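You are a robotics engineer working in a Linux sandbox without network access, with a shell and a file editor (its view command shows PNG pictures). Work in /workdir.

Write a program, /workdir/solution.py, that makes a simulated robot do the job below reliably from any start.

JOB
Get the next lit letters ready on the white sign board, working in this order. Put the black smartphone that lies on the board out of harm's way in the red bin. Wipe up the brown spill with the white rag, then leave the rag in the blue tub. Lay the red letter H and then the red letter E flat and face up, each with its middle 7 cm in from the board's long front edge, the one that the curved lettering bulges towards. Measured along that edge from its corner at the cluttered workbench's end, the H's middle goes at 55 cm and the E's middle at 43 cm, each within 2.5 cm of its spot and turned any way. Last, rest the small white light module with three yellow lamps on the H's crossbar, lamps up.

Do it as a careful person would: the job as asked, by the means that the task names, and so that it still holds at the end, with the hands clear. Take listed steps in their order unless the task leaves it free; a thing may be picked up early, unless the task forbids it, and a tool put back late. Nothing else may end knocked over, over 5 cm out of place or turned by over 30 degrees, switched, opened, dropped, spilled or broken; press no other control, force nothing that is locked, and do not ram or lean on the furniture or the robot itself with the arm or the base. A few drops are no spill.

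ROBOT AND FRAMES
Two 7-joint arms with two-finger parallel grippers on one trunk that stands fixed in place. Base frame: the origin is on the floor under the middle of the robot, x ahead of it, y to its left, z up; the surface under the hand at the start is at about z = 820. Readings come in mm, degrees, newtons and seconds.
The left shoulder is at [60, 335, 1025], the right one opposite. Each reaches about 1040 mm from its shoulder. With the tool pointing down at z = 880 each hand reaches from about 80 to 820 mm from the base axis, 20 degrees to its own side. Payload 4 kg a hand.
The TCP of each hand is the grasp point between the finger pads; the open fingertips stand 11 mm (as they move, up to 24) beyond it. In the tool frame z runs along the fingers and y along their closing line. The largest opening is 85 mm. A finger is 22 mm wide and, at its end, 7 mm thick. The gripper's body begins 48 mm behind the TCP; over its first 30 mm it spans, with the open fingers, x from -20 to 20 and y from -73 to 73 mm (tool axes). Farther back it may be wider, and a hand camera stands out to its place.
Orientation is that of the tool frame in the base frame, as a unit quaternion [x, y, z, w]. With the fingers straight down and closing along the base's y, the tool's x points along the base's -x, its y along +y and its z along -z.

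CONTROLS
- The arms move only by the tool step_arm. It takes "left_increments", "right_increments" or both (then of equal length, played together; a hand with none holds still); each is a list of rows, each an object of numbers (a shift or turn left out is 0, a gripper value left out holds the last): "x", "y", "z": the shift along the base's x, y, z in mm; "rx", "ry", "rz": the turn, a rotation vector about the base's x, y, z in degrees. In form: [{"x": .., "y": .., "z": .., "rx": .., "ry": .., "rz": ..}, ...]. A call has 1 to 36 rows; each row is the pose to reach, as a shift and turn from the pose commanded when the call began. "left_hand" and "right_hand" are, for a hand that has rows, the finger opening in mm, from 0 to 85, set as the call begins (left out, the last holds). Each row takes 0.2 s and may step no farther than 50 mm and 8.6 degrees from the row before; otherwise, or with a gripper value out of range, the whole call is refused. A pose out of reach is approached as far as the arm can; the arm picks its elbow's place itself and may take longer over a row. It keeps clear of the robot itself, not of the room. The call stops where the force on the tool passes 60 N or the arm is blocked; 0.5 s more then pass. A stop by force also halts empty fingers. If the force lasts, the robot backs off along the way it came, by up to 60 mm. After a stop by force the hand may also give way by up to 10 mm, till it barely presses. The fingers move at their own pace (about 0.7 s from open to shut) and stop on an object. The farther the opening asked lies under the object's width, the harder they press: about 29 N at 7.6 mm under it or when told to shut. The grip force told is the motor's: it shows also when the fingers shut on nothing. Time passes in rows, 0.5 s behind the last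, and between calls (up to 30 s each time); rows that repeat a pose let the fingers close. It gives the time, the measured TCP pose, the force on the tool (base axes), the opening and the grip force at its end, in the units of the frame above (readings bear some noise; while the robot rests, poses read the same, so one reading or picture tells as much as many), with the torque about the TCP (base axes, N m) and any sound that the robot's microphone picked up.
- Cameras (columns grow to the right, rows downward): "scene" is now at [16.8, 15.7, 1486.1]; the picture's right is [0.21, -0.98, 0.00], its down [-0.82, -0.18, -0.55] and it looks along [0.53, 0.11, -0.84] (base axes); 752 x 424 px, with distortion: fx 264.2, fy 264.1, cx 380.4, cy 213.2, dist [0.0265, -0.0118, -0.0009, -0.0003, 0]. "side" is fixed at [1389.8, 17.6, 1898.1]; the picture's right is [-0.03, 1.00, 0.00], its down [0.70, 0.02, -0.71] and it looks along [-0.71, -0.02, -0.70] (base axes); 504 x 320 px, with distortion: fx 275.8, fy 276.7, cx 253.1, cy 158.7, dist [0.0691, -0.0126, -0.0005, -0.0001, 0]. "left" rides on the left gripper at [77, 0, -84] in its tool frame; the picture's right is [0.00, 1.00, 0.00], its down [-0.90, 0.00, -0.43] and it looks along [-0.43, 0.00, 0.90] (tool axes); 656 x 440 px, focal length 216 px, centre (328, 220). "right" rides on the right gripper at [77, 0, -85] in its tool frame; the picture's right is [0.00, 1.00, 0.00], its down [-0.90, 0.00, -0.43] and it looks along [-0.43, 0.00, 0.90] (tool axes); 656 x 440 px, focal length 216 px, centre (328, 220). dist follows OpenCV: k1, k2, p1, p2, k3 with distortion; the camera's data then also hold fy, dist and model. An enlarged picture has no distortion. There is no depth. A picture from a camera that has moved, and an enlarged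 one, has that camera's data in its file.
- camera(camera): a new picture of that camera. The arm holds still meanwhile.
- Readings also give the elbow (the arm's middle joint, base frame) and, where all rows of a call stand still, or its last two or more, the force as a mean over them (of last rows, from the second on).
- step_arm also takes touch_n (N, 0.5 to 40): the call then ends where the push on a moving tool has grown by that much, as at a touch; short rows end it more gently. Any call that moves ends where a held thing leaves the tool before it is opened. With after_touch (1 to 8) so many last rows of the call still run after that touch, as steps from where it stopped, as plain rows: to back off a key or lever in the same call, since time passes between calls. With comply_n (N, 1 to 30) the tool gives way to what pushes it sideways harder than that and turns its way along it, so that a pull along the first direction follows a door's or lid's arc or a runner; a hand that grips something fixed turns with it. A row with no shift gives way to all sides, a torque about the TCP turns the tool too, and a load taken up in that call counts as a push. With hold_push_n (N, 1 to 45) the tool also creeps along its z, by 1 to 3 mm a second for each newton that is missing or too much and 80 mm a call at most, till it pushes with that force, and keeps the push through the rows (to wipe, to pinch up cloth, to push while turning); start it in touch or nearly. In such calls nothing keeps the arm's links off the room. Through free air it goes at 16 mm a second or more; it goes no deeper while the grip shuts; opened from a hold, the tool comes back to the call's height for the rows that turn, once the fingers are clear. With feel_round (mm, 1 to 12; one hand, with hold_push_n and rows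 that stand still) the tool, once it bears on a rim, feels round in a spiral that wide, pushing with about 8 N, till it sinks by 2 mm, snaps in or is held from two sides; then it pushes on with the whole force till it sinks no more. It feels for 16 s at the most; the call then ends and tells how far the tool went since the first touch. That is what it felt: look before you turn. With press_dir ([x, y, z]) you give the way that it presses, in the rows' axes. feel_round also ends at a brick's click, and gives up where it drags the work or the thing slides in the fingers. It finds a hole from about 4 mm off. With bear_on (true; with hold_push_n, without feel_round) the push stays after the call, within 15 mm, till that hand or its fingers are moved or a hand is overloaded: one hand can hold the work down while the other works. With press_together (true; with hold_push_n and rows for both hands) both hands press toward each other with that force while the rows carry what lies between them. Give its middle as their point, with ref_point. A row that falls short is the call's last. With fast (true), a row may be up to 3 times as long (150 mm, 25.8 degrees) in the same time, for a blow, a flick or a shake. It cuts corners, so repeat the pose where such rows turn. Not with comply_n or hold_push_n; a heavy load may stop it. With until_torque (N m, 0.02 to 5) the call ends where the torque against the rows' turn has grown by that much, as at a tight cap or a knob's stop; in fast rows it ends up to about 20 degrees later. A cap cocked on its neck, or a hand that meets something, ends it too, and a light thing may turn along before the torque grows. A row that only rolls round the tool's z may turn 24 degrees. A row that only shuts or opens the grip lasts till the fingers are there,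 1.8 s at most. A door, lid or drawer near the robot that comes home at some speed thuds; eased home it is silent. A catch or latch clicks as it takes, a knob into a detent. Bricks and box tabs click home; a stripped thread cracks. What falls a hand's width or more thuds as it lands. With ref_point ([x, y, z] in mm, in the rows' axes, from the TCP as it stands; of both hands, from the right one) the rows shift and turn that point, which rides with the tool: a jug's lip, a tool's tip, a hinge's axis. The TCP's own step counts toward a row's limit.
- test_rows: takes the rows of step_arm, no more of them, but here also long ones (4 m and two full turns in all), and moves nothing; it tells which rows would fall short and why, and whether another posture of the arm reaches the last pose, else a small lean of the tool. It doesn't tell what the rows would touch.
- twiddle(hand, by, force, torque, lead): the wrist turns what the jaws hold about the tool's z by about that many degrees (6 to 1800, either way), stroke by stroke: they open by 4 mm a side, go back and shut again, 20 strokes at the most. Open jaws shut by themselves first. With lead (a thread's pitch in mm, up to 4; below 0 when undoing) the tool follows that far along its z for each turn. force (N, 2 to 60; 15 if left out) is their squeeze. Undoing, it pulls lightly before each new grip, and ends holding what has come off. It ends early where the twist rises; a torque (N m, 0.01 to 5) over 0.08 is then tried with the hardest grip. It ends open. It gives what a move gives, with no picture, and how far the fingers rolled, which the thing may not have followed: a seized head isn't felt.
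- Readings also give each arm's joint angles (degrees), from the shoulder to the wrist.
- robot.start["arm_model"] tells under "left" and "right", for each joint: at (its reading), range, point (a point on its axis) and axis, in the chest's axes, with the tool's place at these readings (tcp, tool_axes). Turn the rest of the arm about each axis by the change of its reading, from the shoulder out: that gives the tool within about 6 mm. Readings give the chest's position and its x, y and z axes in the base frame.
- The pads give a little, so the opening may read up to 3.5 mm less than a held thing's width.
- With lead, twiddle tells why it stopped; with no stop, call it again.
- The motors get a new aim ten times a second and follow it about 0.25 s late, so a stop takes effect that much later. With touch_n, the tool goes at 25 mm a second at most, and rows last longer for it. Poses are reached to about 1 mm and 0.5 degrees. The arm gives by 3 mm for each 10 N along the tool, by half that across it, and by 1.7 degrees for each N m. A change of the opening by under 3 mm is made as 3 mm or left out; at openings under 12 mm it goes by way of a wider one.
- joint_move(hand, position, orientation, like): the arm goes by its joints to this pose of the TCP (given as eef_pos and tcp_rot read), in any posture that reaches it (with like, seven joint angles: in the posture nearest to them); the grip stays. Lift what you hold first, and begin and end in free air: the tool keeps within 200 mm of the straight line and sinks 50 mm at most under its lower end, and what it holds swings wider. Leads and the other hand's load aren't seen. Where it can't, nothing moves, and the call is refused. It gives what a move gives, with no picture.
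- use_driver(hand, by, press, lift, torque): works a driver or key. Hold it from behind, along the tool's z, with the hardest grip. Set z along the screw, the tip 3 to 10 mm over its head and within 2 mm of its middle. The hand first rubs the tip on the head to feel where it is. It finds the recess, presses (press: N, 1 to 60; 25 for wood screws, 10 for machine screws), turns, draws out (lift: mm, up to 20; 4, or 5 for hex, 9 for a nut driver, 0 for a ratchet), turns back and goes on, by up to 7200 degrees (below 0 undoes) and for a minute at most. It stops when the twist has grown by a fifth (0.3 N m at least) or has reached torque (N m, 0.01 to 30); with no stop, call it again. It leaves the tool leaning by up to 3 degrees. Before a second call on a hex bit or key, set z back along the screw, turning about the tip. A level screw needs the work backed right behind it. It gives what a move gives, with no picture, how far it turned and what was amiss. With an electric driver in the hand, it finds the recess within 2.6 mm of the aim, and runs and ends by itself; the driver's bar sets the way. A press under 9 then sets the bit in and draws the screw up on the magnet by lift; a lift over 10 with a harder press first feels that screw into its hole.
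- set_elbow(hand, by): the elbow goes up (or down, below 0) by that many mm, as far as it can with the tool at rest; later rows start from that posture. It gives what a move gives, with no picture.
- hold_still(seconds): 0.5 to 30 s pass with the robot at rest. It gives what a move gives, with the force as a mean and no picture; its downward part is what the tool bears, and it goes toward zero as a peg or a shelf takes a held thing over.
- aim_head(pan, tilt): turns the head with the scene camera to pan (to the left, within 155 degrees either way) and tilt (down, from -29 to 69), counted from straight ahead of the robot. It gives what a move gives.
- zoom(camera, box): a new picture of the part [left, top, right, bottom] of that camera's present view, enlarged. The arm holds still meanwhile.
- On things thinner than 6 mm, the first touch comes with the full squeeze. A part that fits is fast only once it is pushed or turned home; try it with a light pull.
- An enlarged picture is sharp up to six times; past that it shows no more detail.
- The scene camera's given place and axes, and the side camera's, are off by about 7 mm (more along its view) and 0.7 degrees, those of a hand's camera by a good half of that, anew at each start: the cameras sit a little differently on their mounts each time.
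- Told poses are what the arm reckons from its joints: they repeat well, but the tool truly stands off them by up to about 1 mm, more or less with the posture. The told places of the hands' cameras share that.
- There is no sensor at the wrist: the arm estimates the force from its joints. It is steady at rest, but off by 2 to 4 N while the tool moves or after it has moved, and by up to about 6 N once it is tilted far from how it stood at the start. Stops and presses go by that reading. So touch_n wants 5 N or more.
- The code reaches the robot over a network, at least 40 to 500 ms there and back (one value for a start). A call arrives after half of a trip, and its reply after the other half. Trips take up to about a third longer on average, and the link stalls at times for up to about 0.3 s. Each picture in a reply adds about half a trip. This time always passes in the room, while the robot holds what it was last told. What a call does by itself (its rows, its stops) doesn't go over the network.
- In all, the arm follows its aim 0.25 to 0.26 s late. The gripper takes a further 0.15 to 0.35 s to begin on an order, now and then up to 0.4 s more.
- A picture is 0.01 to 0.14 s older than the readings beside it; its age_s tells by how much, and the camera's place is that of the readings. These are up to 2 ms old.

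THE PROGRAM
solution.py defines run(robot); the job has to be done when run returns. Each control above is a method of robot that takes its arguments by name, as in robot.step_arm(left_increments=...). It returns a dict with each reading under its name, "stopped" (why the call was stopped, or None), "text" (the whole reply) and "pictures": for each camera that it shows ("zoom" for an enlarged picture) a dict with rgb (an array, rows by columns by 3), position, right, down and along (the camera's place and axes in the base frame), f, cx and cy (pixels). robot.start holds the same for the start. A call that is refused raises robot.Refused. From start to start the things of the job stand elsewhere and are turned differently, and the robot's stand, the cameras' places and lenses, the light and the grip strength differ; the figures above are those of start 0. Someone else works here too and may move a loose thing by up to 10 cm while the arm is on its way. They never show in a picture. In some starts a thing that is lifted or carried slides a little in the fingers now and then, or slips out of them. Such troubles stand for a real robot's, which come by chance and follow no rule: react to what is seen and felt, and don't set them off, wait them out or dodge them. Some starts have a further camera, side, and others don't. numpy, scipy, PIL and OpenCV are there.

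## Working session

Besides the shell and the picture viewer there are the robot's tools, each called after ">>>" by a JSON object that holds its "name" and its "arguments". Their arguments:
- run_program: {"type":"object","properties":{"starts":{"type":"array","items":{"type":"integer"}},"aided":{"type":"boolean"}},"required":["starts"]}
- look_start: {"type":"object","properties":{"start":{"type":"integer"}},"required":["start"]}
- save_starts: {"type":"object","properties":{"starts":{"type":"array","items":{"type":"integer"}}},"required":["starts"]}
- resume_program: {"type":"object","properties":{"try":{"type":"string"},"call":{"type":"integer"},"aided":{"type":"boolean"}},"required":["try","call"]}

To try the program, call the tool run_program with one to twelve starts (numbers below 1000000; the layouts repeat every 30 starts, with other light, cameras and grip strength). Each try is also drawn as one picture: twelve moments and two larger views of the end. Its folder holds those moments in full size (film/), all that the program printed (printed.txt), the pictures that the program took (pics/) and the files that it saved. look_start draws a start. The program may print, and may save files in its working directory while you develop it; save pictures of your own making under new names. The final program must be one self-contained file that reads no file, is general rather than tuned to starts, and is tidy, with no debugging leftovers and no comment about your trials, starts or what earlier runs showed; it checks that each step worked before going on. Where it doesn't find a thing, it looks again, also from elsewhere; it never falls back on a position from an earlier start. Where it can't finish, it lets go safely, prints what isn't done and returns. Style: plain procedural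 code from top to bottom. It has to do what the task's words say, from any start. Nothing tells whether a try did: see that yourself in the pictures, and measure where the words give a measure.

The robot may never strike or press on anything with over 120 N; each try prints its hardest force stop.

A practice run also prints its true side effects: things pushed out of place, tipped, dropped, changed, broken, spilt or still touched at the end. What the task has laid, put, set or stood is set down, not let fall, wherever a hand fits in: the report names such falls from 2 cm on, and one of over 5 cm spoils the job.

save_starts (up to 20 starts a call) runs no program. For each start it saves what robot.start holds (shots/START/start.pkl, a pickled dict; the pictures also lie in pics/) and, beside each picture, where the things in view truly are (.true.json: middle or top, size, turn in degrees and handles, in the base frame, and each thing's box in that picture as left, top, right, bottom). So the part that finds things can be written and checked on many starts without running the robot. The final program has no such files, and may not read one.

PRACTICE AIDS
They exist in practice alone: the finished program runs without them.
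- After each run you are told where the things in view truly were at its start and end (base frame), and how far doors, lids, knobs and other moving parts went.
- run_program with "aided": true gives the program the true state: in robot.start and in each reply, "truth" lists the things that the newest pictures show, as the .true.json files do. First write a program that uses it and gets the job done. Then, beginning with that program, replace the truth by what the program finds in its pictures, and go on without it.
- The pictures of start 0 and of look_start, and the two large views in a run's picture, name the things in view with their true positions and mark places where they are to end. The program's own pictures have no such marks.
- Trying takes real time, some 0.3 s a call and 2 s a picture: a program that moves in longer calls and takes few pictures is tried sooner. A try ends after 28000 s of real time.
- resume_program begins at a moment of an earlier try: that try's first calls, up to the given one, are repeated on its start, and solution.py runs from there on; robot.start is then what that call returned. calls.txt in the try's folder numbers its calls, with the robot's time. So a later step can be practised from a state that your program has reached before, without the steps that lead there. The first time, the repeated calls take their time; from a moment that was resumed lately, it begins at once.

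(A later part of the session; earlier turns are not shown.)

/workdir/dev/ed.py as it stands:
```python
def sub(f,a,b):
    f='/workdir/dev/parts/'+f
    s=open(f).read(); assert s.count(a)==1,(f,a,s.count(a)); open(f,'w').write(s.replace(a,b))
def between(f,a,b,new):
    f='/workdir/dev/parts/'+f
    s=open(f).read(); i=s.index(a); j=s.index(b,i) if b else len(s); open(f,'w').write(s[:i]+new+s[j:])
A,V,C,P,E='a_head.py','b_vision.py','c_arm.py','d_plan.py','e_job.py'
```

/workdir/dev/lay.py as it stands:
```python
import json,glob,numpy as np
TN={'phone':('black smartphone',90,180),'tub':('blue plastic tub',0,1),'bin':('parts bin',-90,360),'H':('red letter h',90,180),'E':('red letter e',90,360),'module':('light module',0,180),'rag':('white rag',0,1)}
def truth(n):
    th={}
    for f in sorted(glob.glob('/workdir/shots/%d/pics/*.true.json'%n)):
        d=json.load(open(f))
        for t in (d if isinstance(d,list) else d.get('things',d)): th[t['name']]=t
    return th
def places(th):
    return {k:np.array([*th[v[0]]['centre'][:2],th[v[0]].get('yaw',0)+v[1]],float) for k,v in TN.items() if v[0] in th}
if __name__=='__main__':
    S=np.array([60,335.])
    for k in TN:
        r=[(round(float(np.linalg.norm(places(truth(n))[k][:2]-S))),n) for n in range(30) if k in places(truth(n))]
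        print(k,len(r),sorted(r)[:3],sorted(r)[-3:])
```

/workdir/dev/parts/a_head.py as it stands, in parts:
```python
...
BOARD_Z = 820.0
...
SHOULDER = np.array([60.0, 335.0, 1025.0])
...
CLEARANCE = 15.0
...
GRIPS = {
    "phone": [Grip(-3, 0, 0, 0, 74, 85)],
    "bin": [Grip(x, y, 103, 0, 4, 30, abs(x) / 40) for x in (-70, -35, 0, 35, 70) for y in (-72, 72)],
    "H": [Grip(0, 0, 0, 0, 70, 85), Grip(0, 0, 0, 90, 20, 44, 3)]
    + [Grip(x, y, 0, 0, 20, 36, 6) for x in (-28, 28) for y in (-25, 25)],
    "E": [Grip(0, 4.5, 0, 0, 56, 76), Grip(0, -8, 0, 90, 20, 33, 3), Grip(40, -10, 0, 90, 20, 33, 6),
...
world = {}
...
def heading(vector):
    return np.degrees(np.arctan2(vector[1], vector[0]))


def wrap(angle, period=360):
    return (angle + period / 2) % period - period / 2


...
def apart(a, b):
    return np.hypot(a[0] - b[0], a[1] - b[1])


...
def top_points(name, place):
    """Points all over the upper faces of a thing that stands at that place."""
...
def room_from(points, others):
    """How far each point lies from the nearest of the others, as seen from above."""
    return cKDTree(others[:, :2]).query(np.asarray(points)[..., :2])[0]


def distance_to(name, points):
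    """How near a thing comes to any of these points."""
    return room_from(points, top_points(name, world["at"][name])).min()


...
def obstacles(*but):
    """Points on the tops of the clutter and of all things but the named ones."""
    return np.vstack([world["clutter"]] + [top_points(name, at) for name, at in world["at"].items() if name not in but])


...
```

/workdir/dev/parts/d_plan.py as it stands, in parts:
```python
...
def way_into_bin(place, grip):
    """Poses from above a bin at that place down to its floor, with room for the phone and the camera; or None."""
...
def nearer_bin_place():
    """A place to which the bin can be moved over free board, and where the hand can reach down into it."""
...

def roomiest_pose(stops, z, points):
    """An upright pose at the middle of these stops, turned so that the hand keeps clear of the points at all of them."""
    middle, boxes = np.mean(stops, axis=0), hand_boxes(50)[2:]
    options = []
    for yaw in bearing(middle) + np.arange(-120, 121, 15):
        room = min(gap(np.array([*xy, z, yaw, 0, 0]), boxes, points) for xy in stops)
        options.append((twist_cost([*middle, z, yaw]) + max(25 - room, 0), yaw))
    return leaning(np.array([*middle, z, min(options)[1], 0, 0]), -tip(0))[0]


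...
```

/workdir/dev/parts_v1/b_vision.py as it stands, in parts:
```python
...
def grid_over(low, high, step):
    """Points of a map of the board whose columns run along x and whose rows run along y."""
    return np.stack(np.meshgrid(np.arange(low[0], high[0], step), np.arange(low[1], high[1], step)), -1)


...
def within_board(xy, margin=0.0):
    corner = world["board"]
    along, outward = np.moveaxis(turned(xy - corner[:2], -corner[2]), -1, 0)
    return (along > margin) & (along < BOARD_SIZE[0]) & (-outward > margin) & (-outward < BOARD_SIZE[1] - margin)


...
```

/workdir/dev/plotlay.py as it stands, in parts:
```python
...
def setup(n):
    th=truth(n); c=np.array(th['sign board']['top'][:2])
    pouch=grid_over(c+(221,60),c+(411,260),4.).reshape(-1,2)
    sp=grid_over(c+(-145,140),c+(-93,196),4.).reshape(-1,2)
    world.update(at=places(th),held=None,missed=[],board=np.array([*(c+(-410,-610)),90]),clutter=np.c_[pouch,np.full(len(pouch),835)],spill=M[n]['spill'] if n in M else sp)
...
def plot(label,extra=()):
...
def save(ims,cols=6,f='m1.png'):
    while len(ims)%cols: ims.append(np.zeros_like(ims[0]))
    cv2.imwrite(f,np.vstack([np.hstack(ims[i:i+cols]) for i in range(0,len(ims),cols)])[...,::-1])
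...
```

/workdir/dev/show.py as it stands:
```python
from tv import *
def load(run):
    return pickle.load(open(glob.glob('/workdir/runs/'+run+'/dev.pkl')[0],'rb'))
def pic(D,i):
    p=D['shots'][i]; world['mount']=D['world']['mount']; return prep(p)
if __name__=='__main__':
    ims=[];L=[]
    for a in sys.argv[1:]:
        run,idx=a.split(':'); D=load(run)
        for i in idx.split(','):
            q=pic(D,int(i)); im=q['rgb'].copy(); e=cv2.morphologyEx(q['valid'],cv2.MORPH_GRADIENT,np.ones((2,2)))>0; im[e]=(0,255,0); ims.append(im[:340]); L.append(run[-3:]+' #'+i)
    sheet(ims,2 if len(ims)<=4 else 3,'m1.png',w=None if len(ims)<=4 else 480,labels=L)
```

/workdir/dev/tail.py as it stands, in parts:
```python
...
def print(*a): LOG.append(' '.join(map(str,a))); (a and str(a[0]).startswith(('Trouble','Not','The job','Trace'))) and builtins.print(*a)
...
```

View /workdir/dev/m1.png

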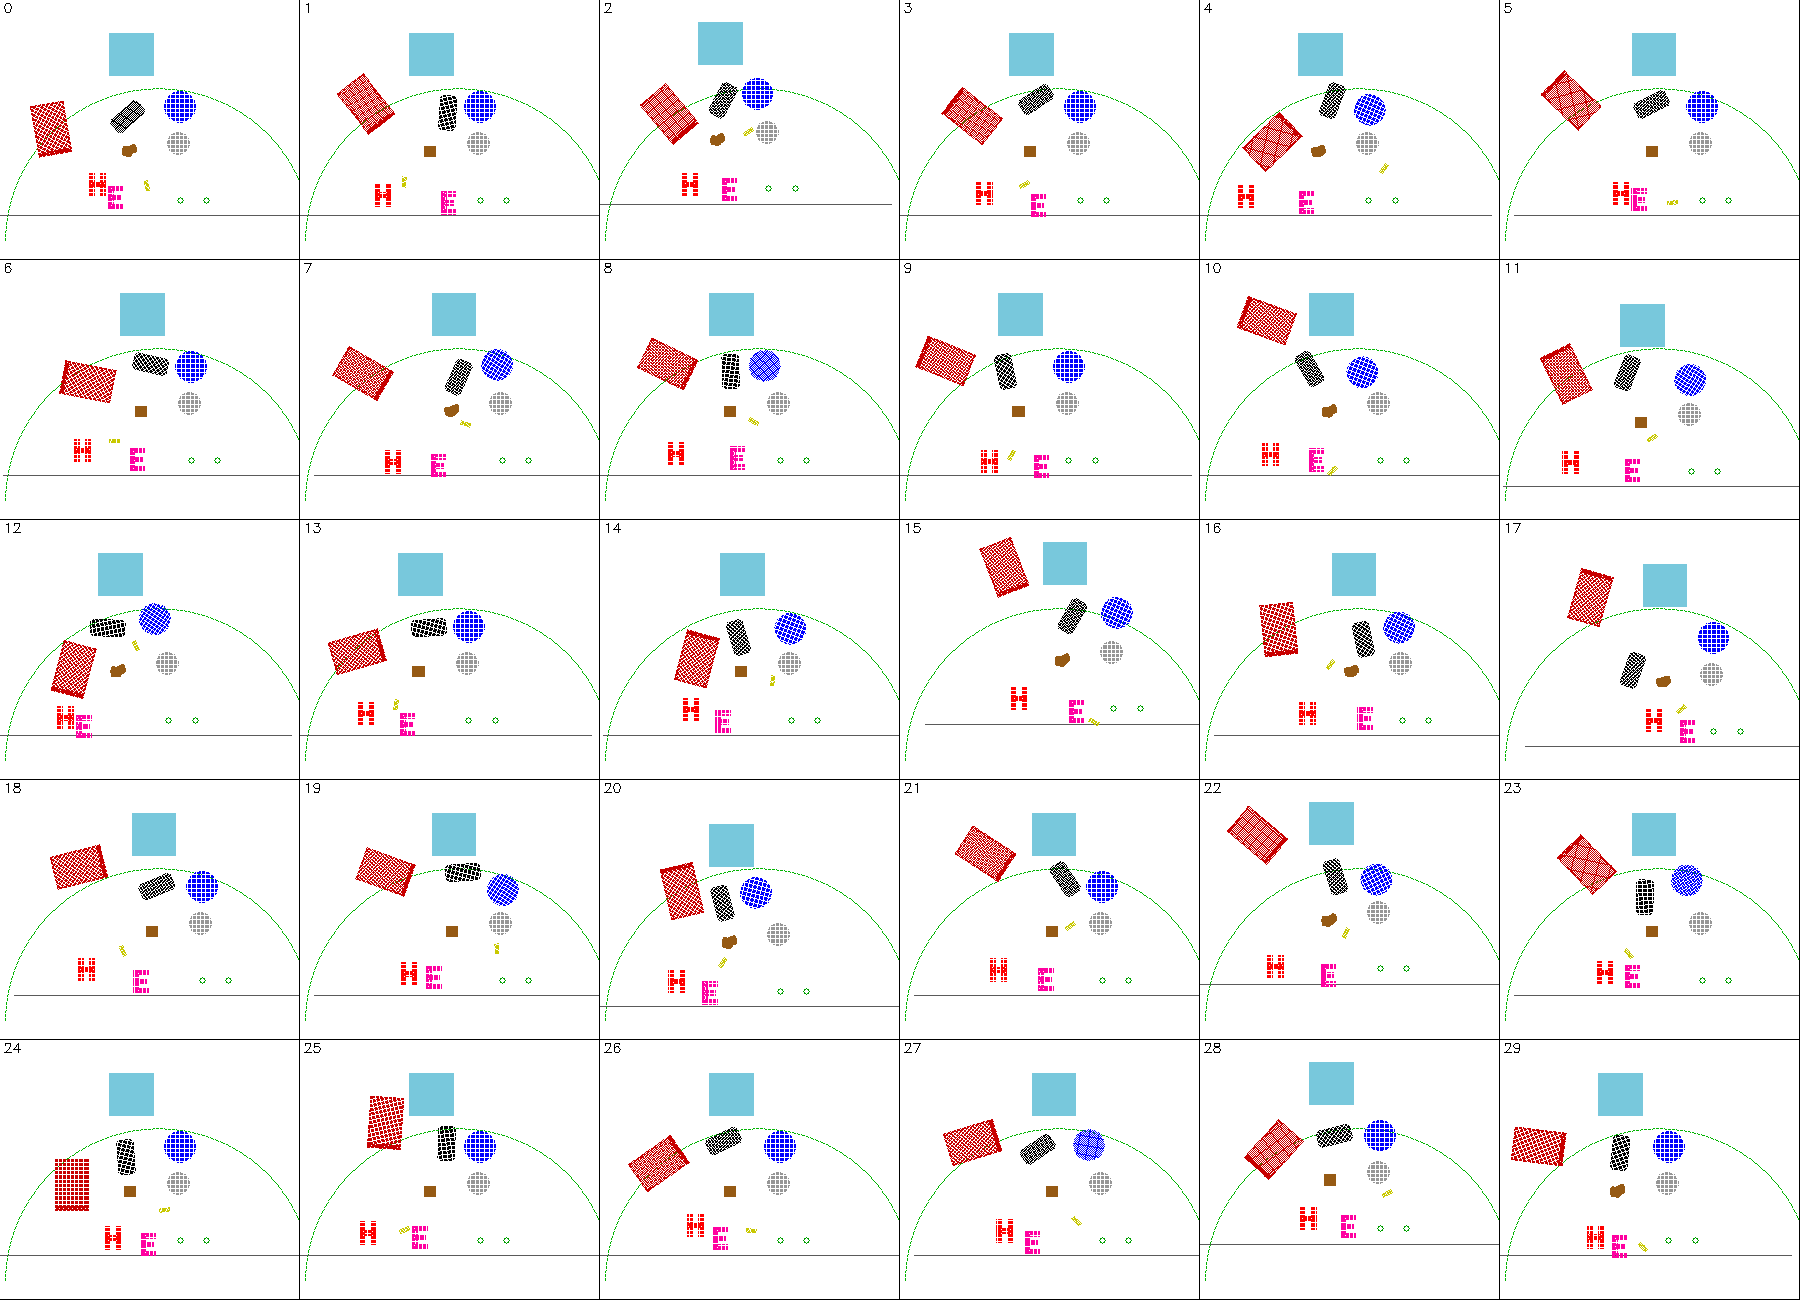

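```bash
cd /workdir/runs; for d in 027* 028*; do echo == $d; cat $d/printed.txt | head -30; done; ls 026_start400; tail -30 026_start400/printed.txt
```

```text
== 027_start365
deep -3.7 74.1 [248. 424. 845.   0.  -1.  -1.]
2 [  0.7  -0.2  11.9 -89.1] 74.1
20 [  1.   -0.3  17.1 -90. ] 74.1
22 [ 1.3 -0.4 16.6 89.9] 74.1
29 [  2.   -0.2  16.6 -90. ] 74.1
31 [ 1.9  0.3 17.  89.9] 74.1
33 [  1.4   0.6  16.6 -90. ] 74.1
56 [  1.4  -2.7  24.4 -89.9] 74.1
lost at 58 the phone is no longer in the fingers
The job is done.
== 027_start381
deep -12.9 73.8 [257. 394. 845.  -1.  -2.  -1.]
1 [-3.   0.9  3.3 90. ] 73.8
24 [-3.1  0.8  6.8 90. ] 73.8
28 [ -2.7   0.2   6.7 -89.9] 73.8
34 [-3.5  0.2  6.9 90. ] 73.8
38 [ 2.7  0.7  8.3 89.8] 73.8
44 [  2.3   0.2   7.6 -89.9] 73.8
48 [ 2.2  0.9  8.  90. ] 73.8
50 [  2.9   0.3   7.5 -89.6] 73.8
52 [ 2.1  0.1  8.1 90. ] 73.8
56 [  2.5   0.8   8.2 -89.9] 73.8
58 [ 2.5  0.5  7.1 89.9] 73.8
60 [ 6.1 -0.   7.2 90. ] 73.8
kept 72
The job is done.
== 027_start394
deep -14.6 74.1 [236. 572. 845.   0.  -0.   0.]
2 [ 1.5 -0.8  1.5 89.8] 74.1
20 [ 1.  -0.9  6.4 89.9] 74.1
33 [ 2.9 -1.1  6.7 89.8] 74.1
kept 93
The job is done.
== 027_start400
deep -14.1 74.0 [252. 524. 845.   0.  -0.   0.]
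2 [-2.3 -0.2  1.6 89.5] 74.0
30 [ -2.5  -0.6   1.2 -90. ] 74.0
32 [-2.3 -0.7  1.4 89.4] 74.0
75 [ -2.   -0.2   6.7 -89.6] 74.0
77 [-3.1 -0.4  6.8 89.9] 74.0
kept 77
The job is done.
== 028_start365
s-LOST8 the hand finds no way to the phone
The job is done.
== 028_start369
Trouble: the E is no longer in the fingers.
s6:12 d8:6 s-LOST4 s6:11 d8:2 s6:11 d8:6 s6:11 d7:1 s6:11 d7:2 s6:11 d-LOST4 the phone has been moved
The job is done.
== 028_start394
Trouble: the arm fell short (stopped in row 1 (left hand): the held thing left the tool; the commanded pose is now the measured one).
s9:16 d10:7 s9:10 d10:2 s9:10 d10:0 s9:10 d11:7 s9:16 d11:0 s9:11 d11:6 s9:11 d11:4 s9:15 d11:0
The job is done.
== 028_start400
Trouble: the arm fell short (stopped in row 1 (left hand): the held thing left the tool; the commanded pose is now the measured one).
Trouble: the arm fell short (stopped in row 1 (left hand): the held thing left the tool; the commanded pose is now the measured one).
s-LOST4 the hand finds no way to the phone the hand finds no way to the phone the hand finds no way to the phone the hand finds no way to the phone the phone has been moved the phone has been moved the phone has been moved
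The job is done.
== 028_start427
Trouble: the arm fell short (stopped in row 1 (left hand): the held thing left the tool; the commanded pose is now the measured one).
Trouble: the arm fell short (stopped in row 1 (left hand): the held thing left the tool; the commanded pose is now the measured one).
s4:10 d6:1 s4:12 d6:2 s4:14 d7:2 a finger came down on the phone or on something beside it s5:13 d6:4 s4:11 d6:6 s4:12 d6:2 s4:11 d6:2
The job is done.
calls.txt
dev.pkl
film
film.png
log.txt
pics
printed.txt
solution.py
Trouble: the phone is no longer in the fingers.
The job is done.
```

```bash
cd /workdir/runs; cat 026_start400/log.txt | head -70; head -60 026_start400/calls.txt | cut -c1-220
```

```text
== get the arms ready t=0
== find the things t=11
calibrated True [ 1.1  4.7  5.4 -0.1  0.   0.1] [ 175.73954103 -311.30210013   89.92435531]
  #6 phone [658 556 209]  [0.95, 0.46, 0.38] err -1.7 -1.5 -0.6
  #6 tub [642 317   0]  [0.97] err -2.1 -1.7 0.0
  #6 bin [876 748 248]  [0.95, 0.95, 0.0] err -1.3 -2.4 -1.7
  #6 H [276 732  -1]  [0.89, 0.52, 0.36] err -0.4 -0.7 -0.6
  #6 E [248 524   0]  [0.91, 0.51, 0.49] err -1.6 -1.6 0.3
  #6 module UNSEEN  [0.12, 0.09, 0.0] 
  #6 rag [502 248   0]  [0.73, 0.08, 0.0] err -2.9 -0.2 0.0
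calibrated True [ 1.1  5.2  5.5 -0.   0.1  0.1] [ 175.50750716 -310.9704504    89.8960907 ]
  #13 phone [658 555 210] moved 0 [0.95, 0.95, 0.95] err -1.5 -1.7 -0.5
  #13 tub [642 317   0] moved 0 [0.97] err -2.3 -1.6 0.0
  #13 bin [875 747 248] moved 1 [0.94, 0.94, 0.94] err -2.0 -2.9 -1.7
  #13 H [276 732  -1] moved 0 [0.9, 0.35, 0.35] err -0.4 -1.1 -0.6
  #13 E [248 524   1] moved 0 [0.91, 0.51, 0.39] err -1.6 -1.9 0.6
  #13 module [200 453 135]  [0.59, 0.39, 0.09] err -0.8 -1.2 -1.0
  #13 rag [501 247   0] moved 1 [0.74] err -3.5 -0.5 0.0
== put the phone in the bin t=67
  #14 bin [876 747 249] moved 1 [0.97, 0.96] err -0.8 -3.3 -1.4
  floor covered 0.0
bin Grip(x=70, y=-72, z=103, yaw=180, width=4, opening=30, drawback=1.75, pitch=30) [779. 697. 949. 429.  30.   0.] [652. 759. 249.]
  moved? bin [-0.6  1.8  0.8] 0.98 0.99
  opening 3.2
  #16 bin [652 759 248] moved 1 [0.98, 0.98, 0.98] err -1.1 -3.0 -1.0
  #17 phone [659 557 210] moved 2 [0.92, 0.14, 0.02] err -0.8 -0.3 -0.2
  moved? phone [1.6 1.2 0.3] 0.86 0.86
phone (-3, 0, 0, 180, 74, 85, 0, 2) level 0.3
  moved? phone [1.4 0.8 1.2] 0.8 0.81
  opening 74.0
Trouble: the phone is no longer in the fingers.
  #20 bin [653 762 248] moved 3 [0.86, 0.86, 0.86] err -0.4 -0.9 0.3
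  floor covered 0.28
== put the bin back t=129
  #21 bin [652 762 248] moved 0 [0.86, 0.86, 0.86] err -0.5 -1.0 0.3
bin Grip(x=70, y=-72, z=103, yaw=180, width=4, opening=30, drawback=1.75, pitch=30) [555. 712. 949. 428.  30.   0.] [876. 747. 249.]
  moved? bin [ 0.   0.3 -0.2] 0.9 0.9
  opening 3.2
  #23 bin [876 745 248] moved 1 [0.86, 0.86, 0.86] err -1.0 -3.6 -0.7
== wipe up the spill t=158
  #24 E [249 524   0] moved 0 [0.92, 0.46, 0.45] err -1.4 -1.9 0.0
  #25 rag [505 248   0] moved 3 [0.7, 0.7] err -0.5 -0.0 0.0
  moved? rag [0.3 0.3 0. ] 0.69 0.69
rag (0, 0, 0, 0, 7, 60, 0, 0) level 2.9
  opening 7.2
  left [12008, 10660, 8212, 2272] 0.02 10644 209.4
  left [6008, 3320, 1264, 180] 0.02 3292 243.0
  left [448, 84, 0, 0] 0.02 48 270.9
  left [32, 0, 0, 0] 0.02 0 287.7
== leave the rag in the tub t=288
  #32 tub [642 317   0] moved 0 [0.98] err -2.0 -1.6 0.0
  moved? tub [0. 0. 0.] 0.0 0.0
in tub [ 0.  -0.3  0.1 -0.1  0.  -0.1]
  #34 tub [642 317   0] moved 0 [0.67, 0.67, 0.67] err -1.7 -1.6 0.0
  tub covered 0.49
== lay the H t=303
  #35 H [276 732   0] moved 0 [0.92, 0.36, 0.35] err -0.4 -1.1 0.0
  #36 H [275 732   0] moved 0 [0.82, 0.34, 0.32] err -0.6 -1.1 -0.3
  moved? H [-0.8  0.8  0.6] 0.93 0.94
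H (0, 0, 0, 0, 70, 85, 0, -2) level 0.2
  moved? H [-0.3  0.8  0.3] 0.94 0.94
  opening 70.0
H set down 2.1 [247. 239. 837. -30.  -2.   0.]
  #39 H [247 238 150] moved 1 [0.94, 0.36, 0.35] err -1.7 -0.1 0.0
== lay the E t=332
  #40 E [249 524   0] moved 1 [0.91, 0.46, 0.44] err -0.8 -1.9 0.0
  #41 E [249 525 360] moved 1 [0.86, 0.86, 0.34] err -1.4 -1.2 -0.3
  moved? E [-0.3  0.   0.6] 0.94 0.94
E (0, 4.5, 0, 0, 56, 76, 0, 0) level -0.0
  moved? E [-0.5  0.   0.9] 0.93 0.93
1 5.2 s step_arm
2 11.4 s joint_move
3 12.2 s step_arm
4 12.5 s camera
5 14.8 s step_arm
6 15.0 s camera
7 18.4 s step_arm
8 18.6 s camera
9 21.0 s step_arm
10 21.2 s camera
11 24.0 s step_arm
12 24.2 s camera
13 28.2 s step_arm
14 28.4 s camera
15 32.6 s step_arm
16 32.8 s camera
17 44.7 s step_arm
18 46.2 s step_arm
19 46.4 s camera
20 49.4 s step_arm
21 49.5 s camera
22 53.0 s step_arm
23 53.2 s camera
24 55.6 s step_arm
25 55.8 s camera
26 58.6 s step_arm
27 58.7 s camera
28 62.5 s step_arm
29 62.7 s camera
30 66.9 s step_arm
31 67.1 s camera
32 79.6 s step_arm
33 79.8 s camera
34 85.0 s step_arm
35 85.1 s camera
36 89.1 s step_arm
37 91.2 s step_arm
38 97.2 s step_arm
39 99.3 s step_arm
40 100.6 s step_arm
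41 102.5 s step_arm
42 105.2 s step_arm
43 105.3 s camera
44 109.8 s step_arm
45 110.0 s camera
46 111.7 s step_arm
47 111.8 s camera
48 113.0 s step_arm
49 115.8 s step_arm
50 116.8 s step_arm
51 117.0 s camera
52 119.0 s step_arm
53 122.7 s step_arm
54 124.3 s hold_still
55 125.8 s step_arm
56 126.7 s step_arm
57 129.4 s step_arm
58 129.6 s camera
59 132.7 s step_arm
60 132.9 s camera
```

```bash
cd /workdir/runs; cat 028_start365/log.txt | tail -22; echo; cat 028_start400/log.txt | sed -n 12,50p; echo; tail -25 028_start369/log.txt; ls 028_start365/film
```

```text
  moved? E [0.3 0.  0.6] 0.89 0.88
  opening 19.9
E set down 0.3 [307. 825. 845.  60.  -6.   0.]
  #10 E [311 829 330] moved 1 [0.91, 0.91, 0.46] err 0.8 -1.9 -0.3
  #11 phone [679 365 296] moved 1 [0.94, 0.94, 0.94] err -0.6 -2.9 -0.6
  moved? phone [ 0.4 -0.2  0.2] 0.9 0.9
phone (-3, 0, 0, 0, 74, 85, 0, 0) level 0.0
  moved? phone [0.4 0.  0. ] 0.91 0.91
  opening 74.1
  #14 phone UNSEEN  [0.46, 0.44, 0.44] 
  #15 phone UNSEEN  [0.07, 0.06, 0.0] 
  #16 phone [597 628 314] moved 77 [0.74, 0.4, 0.26] err -0.6 -0.5 -1.4
  #17 phone UNSEEN  [0.63, 0.3, 0.09] 
  #18 phone UNSEEN  [0.57, 0.12, 0.0] 
  #19 phone [599 627 315] moved 2 [0.67, 0.08, 0.01] err 0.8 -1.3 -0.5
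  #20 phone UNSEEN  [0.63, 0.28, 0.09] 
  #21 phone UNSEEN  [0.48, 0.19, 0.0] 
  #22 phone UNSEEN  [0.65, 0.09, 0.0] 
  #29 phone [600 628 314] moved 2 [0.74, 0.08, 0.07] err 1.5 0.4 -0.6
  #30 phone UNSEEN  [0.59, 0.22, 0.14] 
The job is done.
end t=162

  #7 E [249 524  -1] moved 1 [0.87, 0.87, 0.41] err -0.8 -1.8 -0.6
  moved? E [-0.8  0.5  0.9] 0.93 0.94
E (0, 4.5, 0, 0, 56, 76, 0, 0) level 2.6
Trouble: the arm fell short (stopped in row 1 (left hand): the held thing left the tool; the commanded pose is now the measured one).
  #9 E [249 524   0] moved 0 [0.91, 0.91, 0.23] err -1.1 -1.8 0.0
  moved? E [-0.3  0.5  0.3] 0.94 0.94
E (0, 4.5, 0, 0, 56, 76, 0, 0) level 2.6
Trouble: the arm fell short (stopped in row 1 (left hand): the held thing left the tool; the commanded pose is now the measured one).
  #11 E [249 524   0] moved 0 [0.91, 0.91, 0.46] err -1.1 -1.8 0.0
  moved? E [0.3 0.5 0.3] 0.9 0.9
E (0, -8, 0, 90, 20, 33, 3, 0) level 0.2
  moved? E [-1.3 -0.8 -0.3] 0.91 0.93
  opening 20.0
E set down 0.5 [524. 584. 844.  45.  -0.   0.]
  #14 E [530 591 315] moved 1 [0.95, 0.47, 0.3] err -1.0 -1.2 -0.3
  #15 phone [660 556 210] moved 2 [0.93, 0.92, 0.37] err -0.3 -0.7 -0.5
  moved? phone [ 1.   0.8 -0.5] 0.91 0.91
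phone (-3, 0, 0, 180, 74, 85, 0, 0) level 0.3
  moved? phone [ 1.2  1.2 -0.3] 0.9 0.9
  opening 74.0
  #18 phone [589 573 177] moved 25 [0.77, 0.77, 0.76] err -5.9 -1.7 0.6
  #19 phone [588 574 177] moved 1 [0.78, 0.77, 0.77] err -6.5 -0.5 1.0
  moved? phone [ 7.   0.  -0.6] 0.73 0.83
  #21 phone [589 574 177] moved 1 [0.78, 0.78, 0.77] err -6.3 -1.3 0.7
  moved? phone [7.  0.8 0. ] 0.72 0.83
  #23 phone [589 574 177] moved 0 [0.78, 0.77, 0.76] err -6.0 -1.5 1.2
  moved? phone [ 6.6  1.6 -1.6] 0.73 0.83
  #25 phone [590 574 177] moved 1 [0.78, 0.77, 0.77] err -5.5 -1.1 1.0
  moved? phone [5.8 0.4 0.2] 0.76 0.84
  #27 phone [588 574 177] moved 2 [0.77, 0.77, 0.76] err -7.2 -0.9 0.7
  moved? phone [7.4 0.4 0. ] 0.71 0.84
  #29 phone [589 574 177] moved 1 [0.78, 0.78, 0.77] err -6.1 -0.7 0.7
  moved? phone [ 6.2  0.  -0.2] 0.76 0.84
  #31 phone [589 574 177] moved 1 [0.78, 0.77, 0.77] err -5.8 -1.3 0.9
  moved? phone [5.8 0.4 0.5] 0.75 0.84
  #33 phone [589 574 177] moved 0 [0.78, 0.78, 0.75] err -5.9 -1.4 1.2
  moved? phone [ 6.2  0.8 -0.3] 0.74 0.84
  #35 phone [590 574 177] moved 1 [0.79, 0.78, 0.78] err -5.0 -1.1 0.9
  #36 phone [589 574 177] moved 1 [0.78, 0.77, 0.77] err -5.7 -1.5 0.7

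  moved? phone [0.8 0.4 0.8] 0.88 0.89
  opening 74.1
  #28 phone [649 579 192] moved 1 [0.94, 0.66, 0.4] err 1.8 1.5 -0.1
  moved? phone [0.6 0.  0. ] 0.91 0.91
phone (-3, 0, 0, 180, 74, 85, 0, 0) level 0.7
  moved? phone [0.8 0.2 1.1] 0.88 0.89
  opening 74.1
  #31 phone [650 578 192] moved 1 [0.94, 0.66, 0.39] err 1.5 1.4 0.0
  moved? phone [0.4 0.4 0.2] 0.91 0.91
phone (-3, 0, 0, 180, 74, 85, 0, 0) level 0.9
  moved? phone [0.4 1.  0.3] 0.88 0.89
  opening 74.1
  #34 phone [650 579 191] moved 1 [0.94, 0.65, 0.39] err 2.0 1.7 -0.6
  moved? phone [0.4 0.  0.5] 0.91 0.91
phone (-3, 0, 0, 180, 74, 85, 0, 0) level 0.5
  moved? phone [0.8 0.  1.2] 0.88 0.89
  opening 74.4
  #37 phone [509 570 260] moved 46 [0.76, 0.76, 0.75] err -1.7 -0.8 -1.3
  #38 phone [511 569 260] moved 2 [0.77, 0.77, 0.76] err -0.0 -2.4 -1.0
  moved? phone [ 0.4  5.8 -1.2] 0.7 0.76
phone (-3, 0, 0, 180, 74, 85, 0, 0) level 0.2
  moved? phone [ 0.2  5.6 -0.6] 0.7 0.82
  #41 phone [511 571 260] moved 2 [0.74, 0.74, 0.74] err -0.0 0.0 -0.7
The job is done.
end t=371
00_0s.png
01_13s.png
02_26s.png
03_46s.png
04_63s.png
05_75s.png
06_90s.png
07_104s.png
08_117s.png
09_132s.png
10_152s.png
11_162s.png
```

```bash
cd /workdir/dev; python3 show.py '028*365:14,15,16,19' '028*400:18,20,21' '028*369:37,39'
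```

```text
(no output)
```

View /workdir/dev/m1.png

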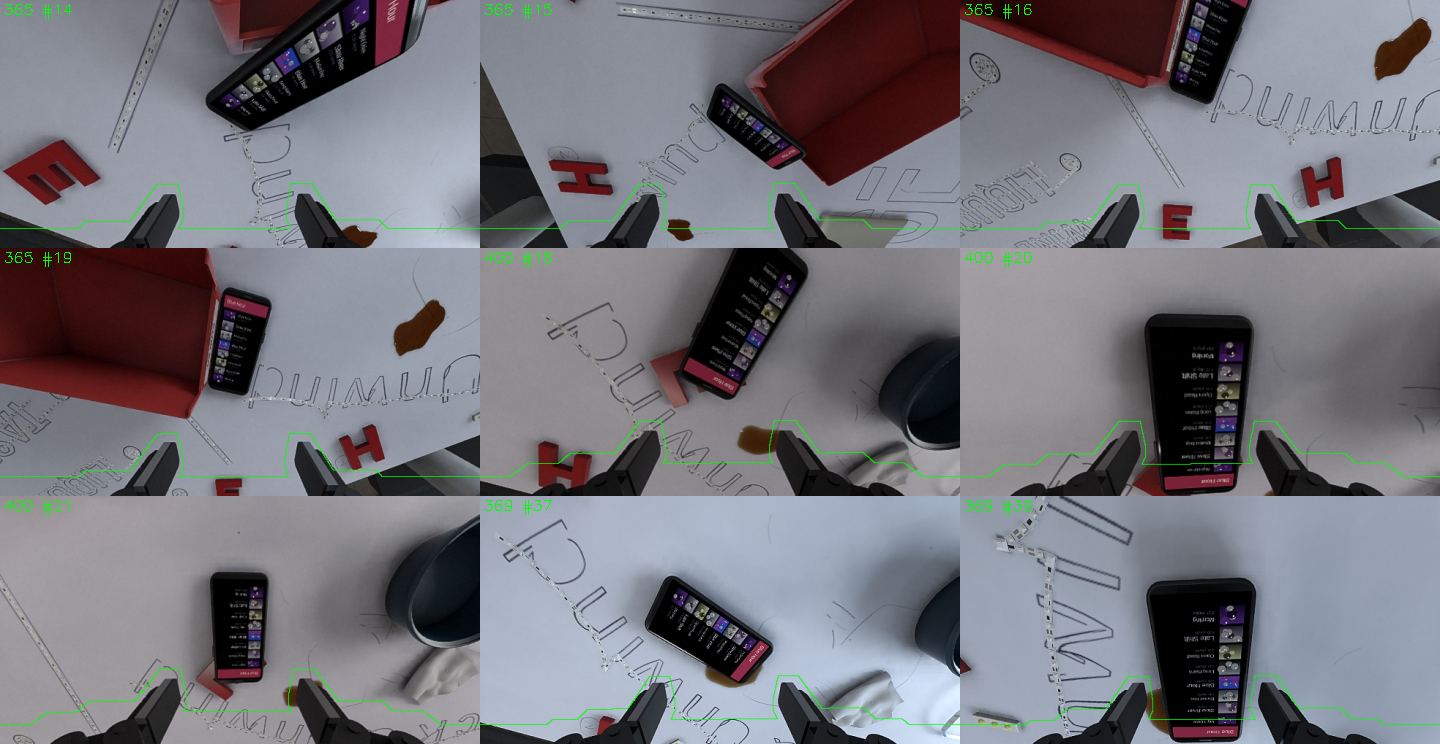

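```bash
cd /workdir/runs; for d in 02[0-8]*; do [ -f $d/log.txt ] && echo $d $(grep -h ' level ' $d/log.txt | awk '{printf "%s/%s:%s ", substr($1,1,1), $7, $NF}'); done; python3 - <<'EOF'
import sys; sys.path.insert(0,'/workdir/dev')
from lay import *
print([round(truth(n)['sign board']['top'][2],1) for n in range(30)])
EOF
```

```text
020_start367 p/85,:0.9
020_start368 p/85,:0.6 H/85,:0.2 E/76,:-0.1 m/36,:0.1
020_start370 p/85,:-0.2 H/85,:-0.1 E/76,:2.2 E/76,:-0.1 m/62,:-0.3
020_start375 p/85,:0.1 H/85,:0.1 E/76,:-0.1 m/36,:-0.1
021_start367
022_start369 p/85,:0.6 p/85,:0.5 H/85,:0.2 E/76,:0.2 m/36,:0.3
022_start376 p/85,:0.0 H/85,:0.1 E/76,:0.1 m/36,:0.2
022_start377 p/85,:-0.1 H/85,:-0.2 E/76,:0.1 m/36,:-0.0
022_start381 p/85,:0.3 H/85,:0.0 E/76,:-0.1 m/36,:0.1
022_start382 p/85,:-2.6
022_start397 p/85,:-0.4 H/85,:-0.2 E/76,:-0.2 m/36,:-0.3
023_start382
024_start365 p/85,:0.1 H/44,:0.0 H/85,:0.2 E/76,:-0.3 m/36,:1.4
024_start378 p/85,:-0.2 H/85,:-0.5 E/76,:-0.2 m/36,:1.1
024_start381 p/85,:0.3 H/85,:0.1 H/85,:0.2 E/76,:0.0 m/36,:0.2
024_start382 p/85,:-3.0 H/85,:-2.0 E/76,:-1.1 m/36,:-1.4
024_start389 p/85,:0.1 p/85,:-0.1 H/85,:-0.2 E/76,:-0.1 m/36,:-0.2
025_start382
026_start394 p/85,:-0.4 r/60,:2.8 H/85,:-0.5 E/76,:0.8 E/76,:-0.3 m/36,:-0.2
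026_start400 p/85,:0.3 r/60,:2.9 H/85,:0.2 E/76,:-0.0 m/62,:-0.0
026_start427 p/85,:0.0 m/36,:-0.0 r/60,:3.2 H/85,:0.2 E/76,:-0.1 m/36,:-0.0 m/36,:0.1
027_start365 p/85,:0.1
027_start381 p/85,:0.1
027_start394 p/85,:-0.6
027_start400 p/85,:0.3
028_start365 E/33,:-0.0 p/85,:0.0
028_start369 E/76,:2.2 E/76,:0.8 p/85,:0.6 p/85,:0.7 p/85,:0.5 p/85,:0.6 p/85,:0.7 p/85,:0.9 p/85,:0.5 p/85,:0.2
028_start394 E/76,:0.7 E/33,:-0.5 p/85,:-0.5 p/85,:-0.3 p/85,:-0.4 p/85,:-0.8 p/85,:-0.6 p/85,:-0.4 p/85,:-0.3 p/85,:-0.5
028_start400 E/76,:2.6 E/76,:2.6 E/33,:0.2 p/85,:0.3 p/85,:0.3 p/85,:0.6 p/85,:0.2
028_start427 E/76,:2.4 E/76,:2.4 E/33,:-0.2 p/85,:-0.1 p/85,:0.0 p/85,:0.4 p/85,:4.4 p/85,:0.1 p/85,:0.1 p/85,:0.2 p/85,:0.2
[820.0, 820.0, 820.0, 820.0, 820.0, 820.0, 820.0, 820.0, 820.0, 820.0, 820.0, 820.0, 820.0, 820.0, 820.0, 820.0, 820.0, 820.0, 820.0, 820.0, 820.0, 820.0, 820.0, 820.0, 820.0, 820.0, 820.0, 820.0, 820.0, 820.0]
```

```bash
cd /workdir/dev; cp -r parts parts_v2; python3 - <<'EOF'
from ed import *
sub(P,'''def roomiest_pose(''','''def rest_beside_phone():
    """A roomy place for the E onto which the phone can be moved lengthwise, by a short and low way; or None."""
    phone, bin_now = world["at"]["phone"], world["at"]["bin"]
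    bin_way = np.linspace(world.get("bin home", bin_now)[:2], bin_now[:2], 4)
    bins = np.vstack([top_points("bin", np.array([*xy, bin_now[2]])) for xy in bin_way])
    points = grid_over(phone[:2] - 350, phone[:2] + 350, 15.0).reshape(-1, 2)
    radius, others = np.linalg.norm(points - SHOULDER[:2], axis=1), obstacles("phone", "E")
    room = np.min([room_from(points, bins) - 125, room_from(points, others) - 95, room_from(points, phone[None]) - 150,
                   room_from(points, world["spill"]) - 80, radius - 230, 640 - radius], axis=0)
    best, least = None, np.inf
    for xy in points[(room > 0) & within_board(points, 90)]:
        rest = np.array([*xy, phone[2] + wrap(heading(xy - phone[:2]) - phone[2], 180)])
        swept = np.vstack([top_points("phone", place)[::3] for place in np.linspace(phone, rest, 6)[1:]])
        cost = apart(rest, phone) + abs(rest[2] - phone[2]) + 150 * (room_from(world["spill"], swept).min() < 10)
        cost += 400 * (room_from(others[others[:, 2] > BOARD_Z + 12], swept).min() < CLEARANCE + 3)
        if cost < least:
            best, least = rest, cost
    return best


def roomiest_pose(''')
EOF
cat > trest.py <<'EOF'
from plotlay import *
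ims=[]
for n in range(30):
    setup(n); b=world['at']['bin']; world.pop('bin home',None); extra=[]
    if way_into_bin(b,GRIPS['phone'][0]) is None:
        world['bin home']=b; world['at']['bin']=nearer_bin_place(); extra.append((top_points('bin',b),(255,200,200)))
    t=time.time(); r=rest_beside_phone(); t=time.time()-t; ph=world['at']['phone']
    near=distance_to('phone',obstacles('phone'))
    if r is not None: extra+=[(top_points('phone',r),(0,200,0))]
    ims.append(plot('%d d%s t%s n%d %.1fs'%(n,r is not None and int(apart(r,ph)),r is not None and int(r[2]-ph[2]),near,t),extra))
save(ims)
EOF
python3 trest.py
```

```text
(no output)
```

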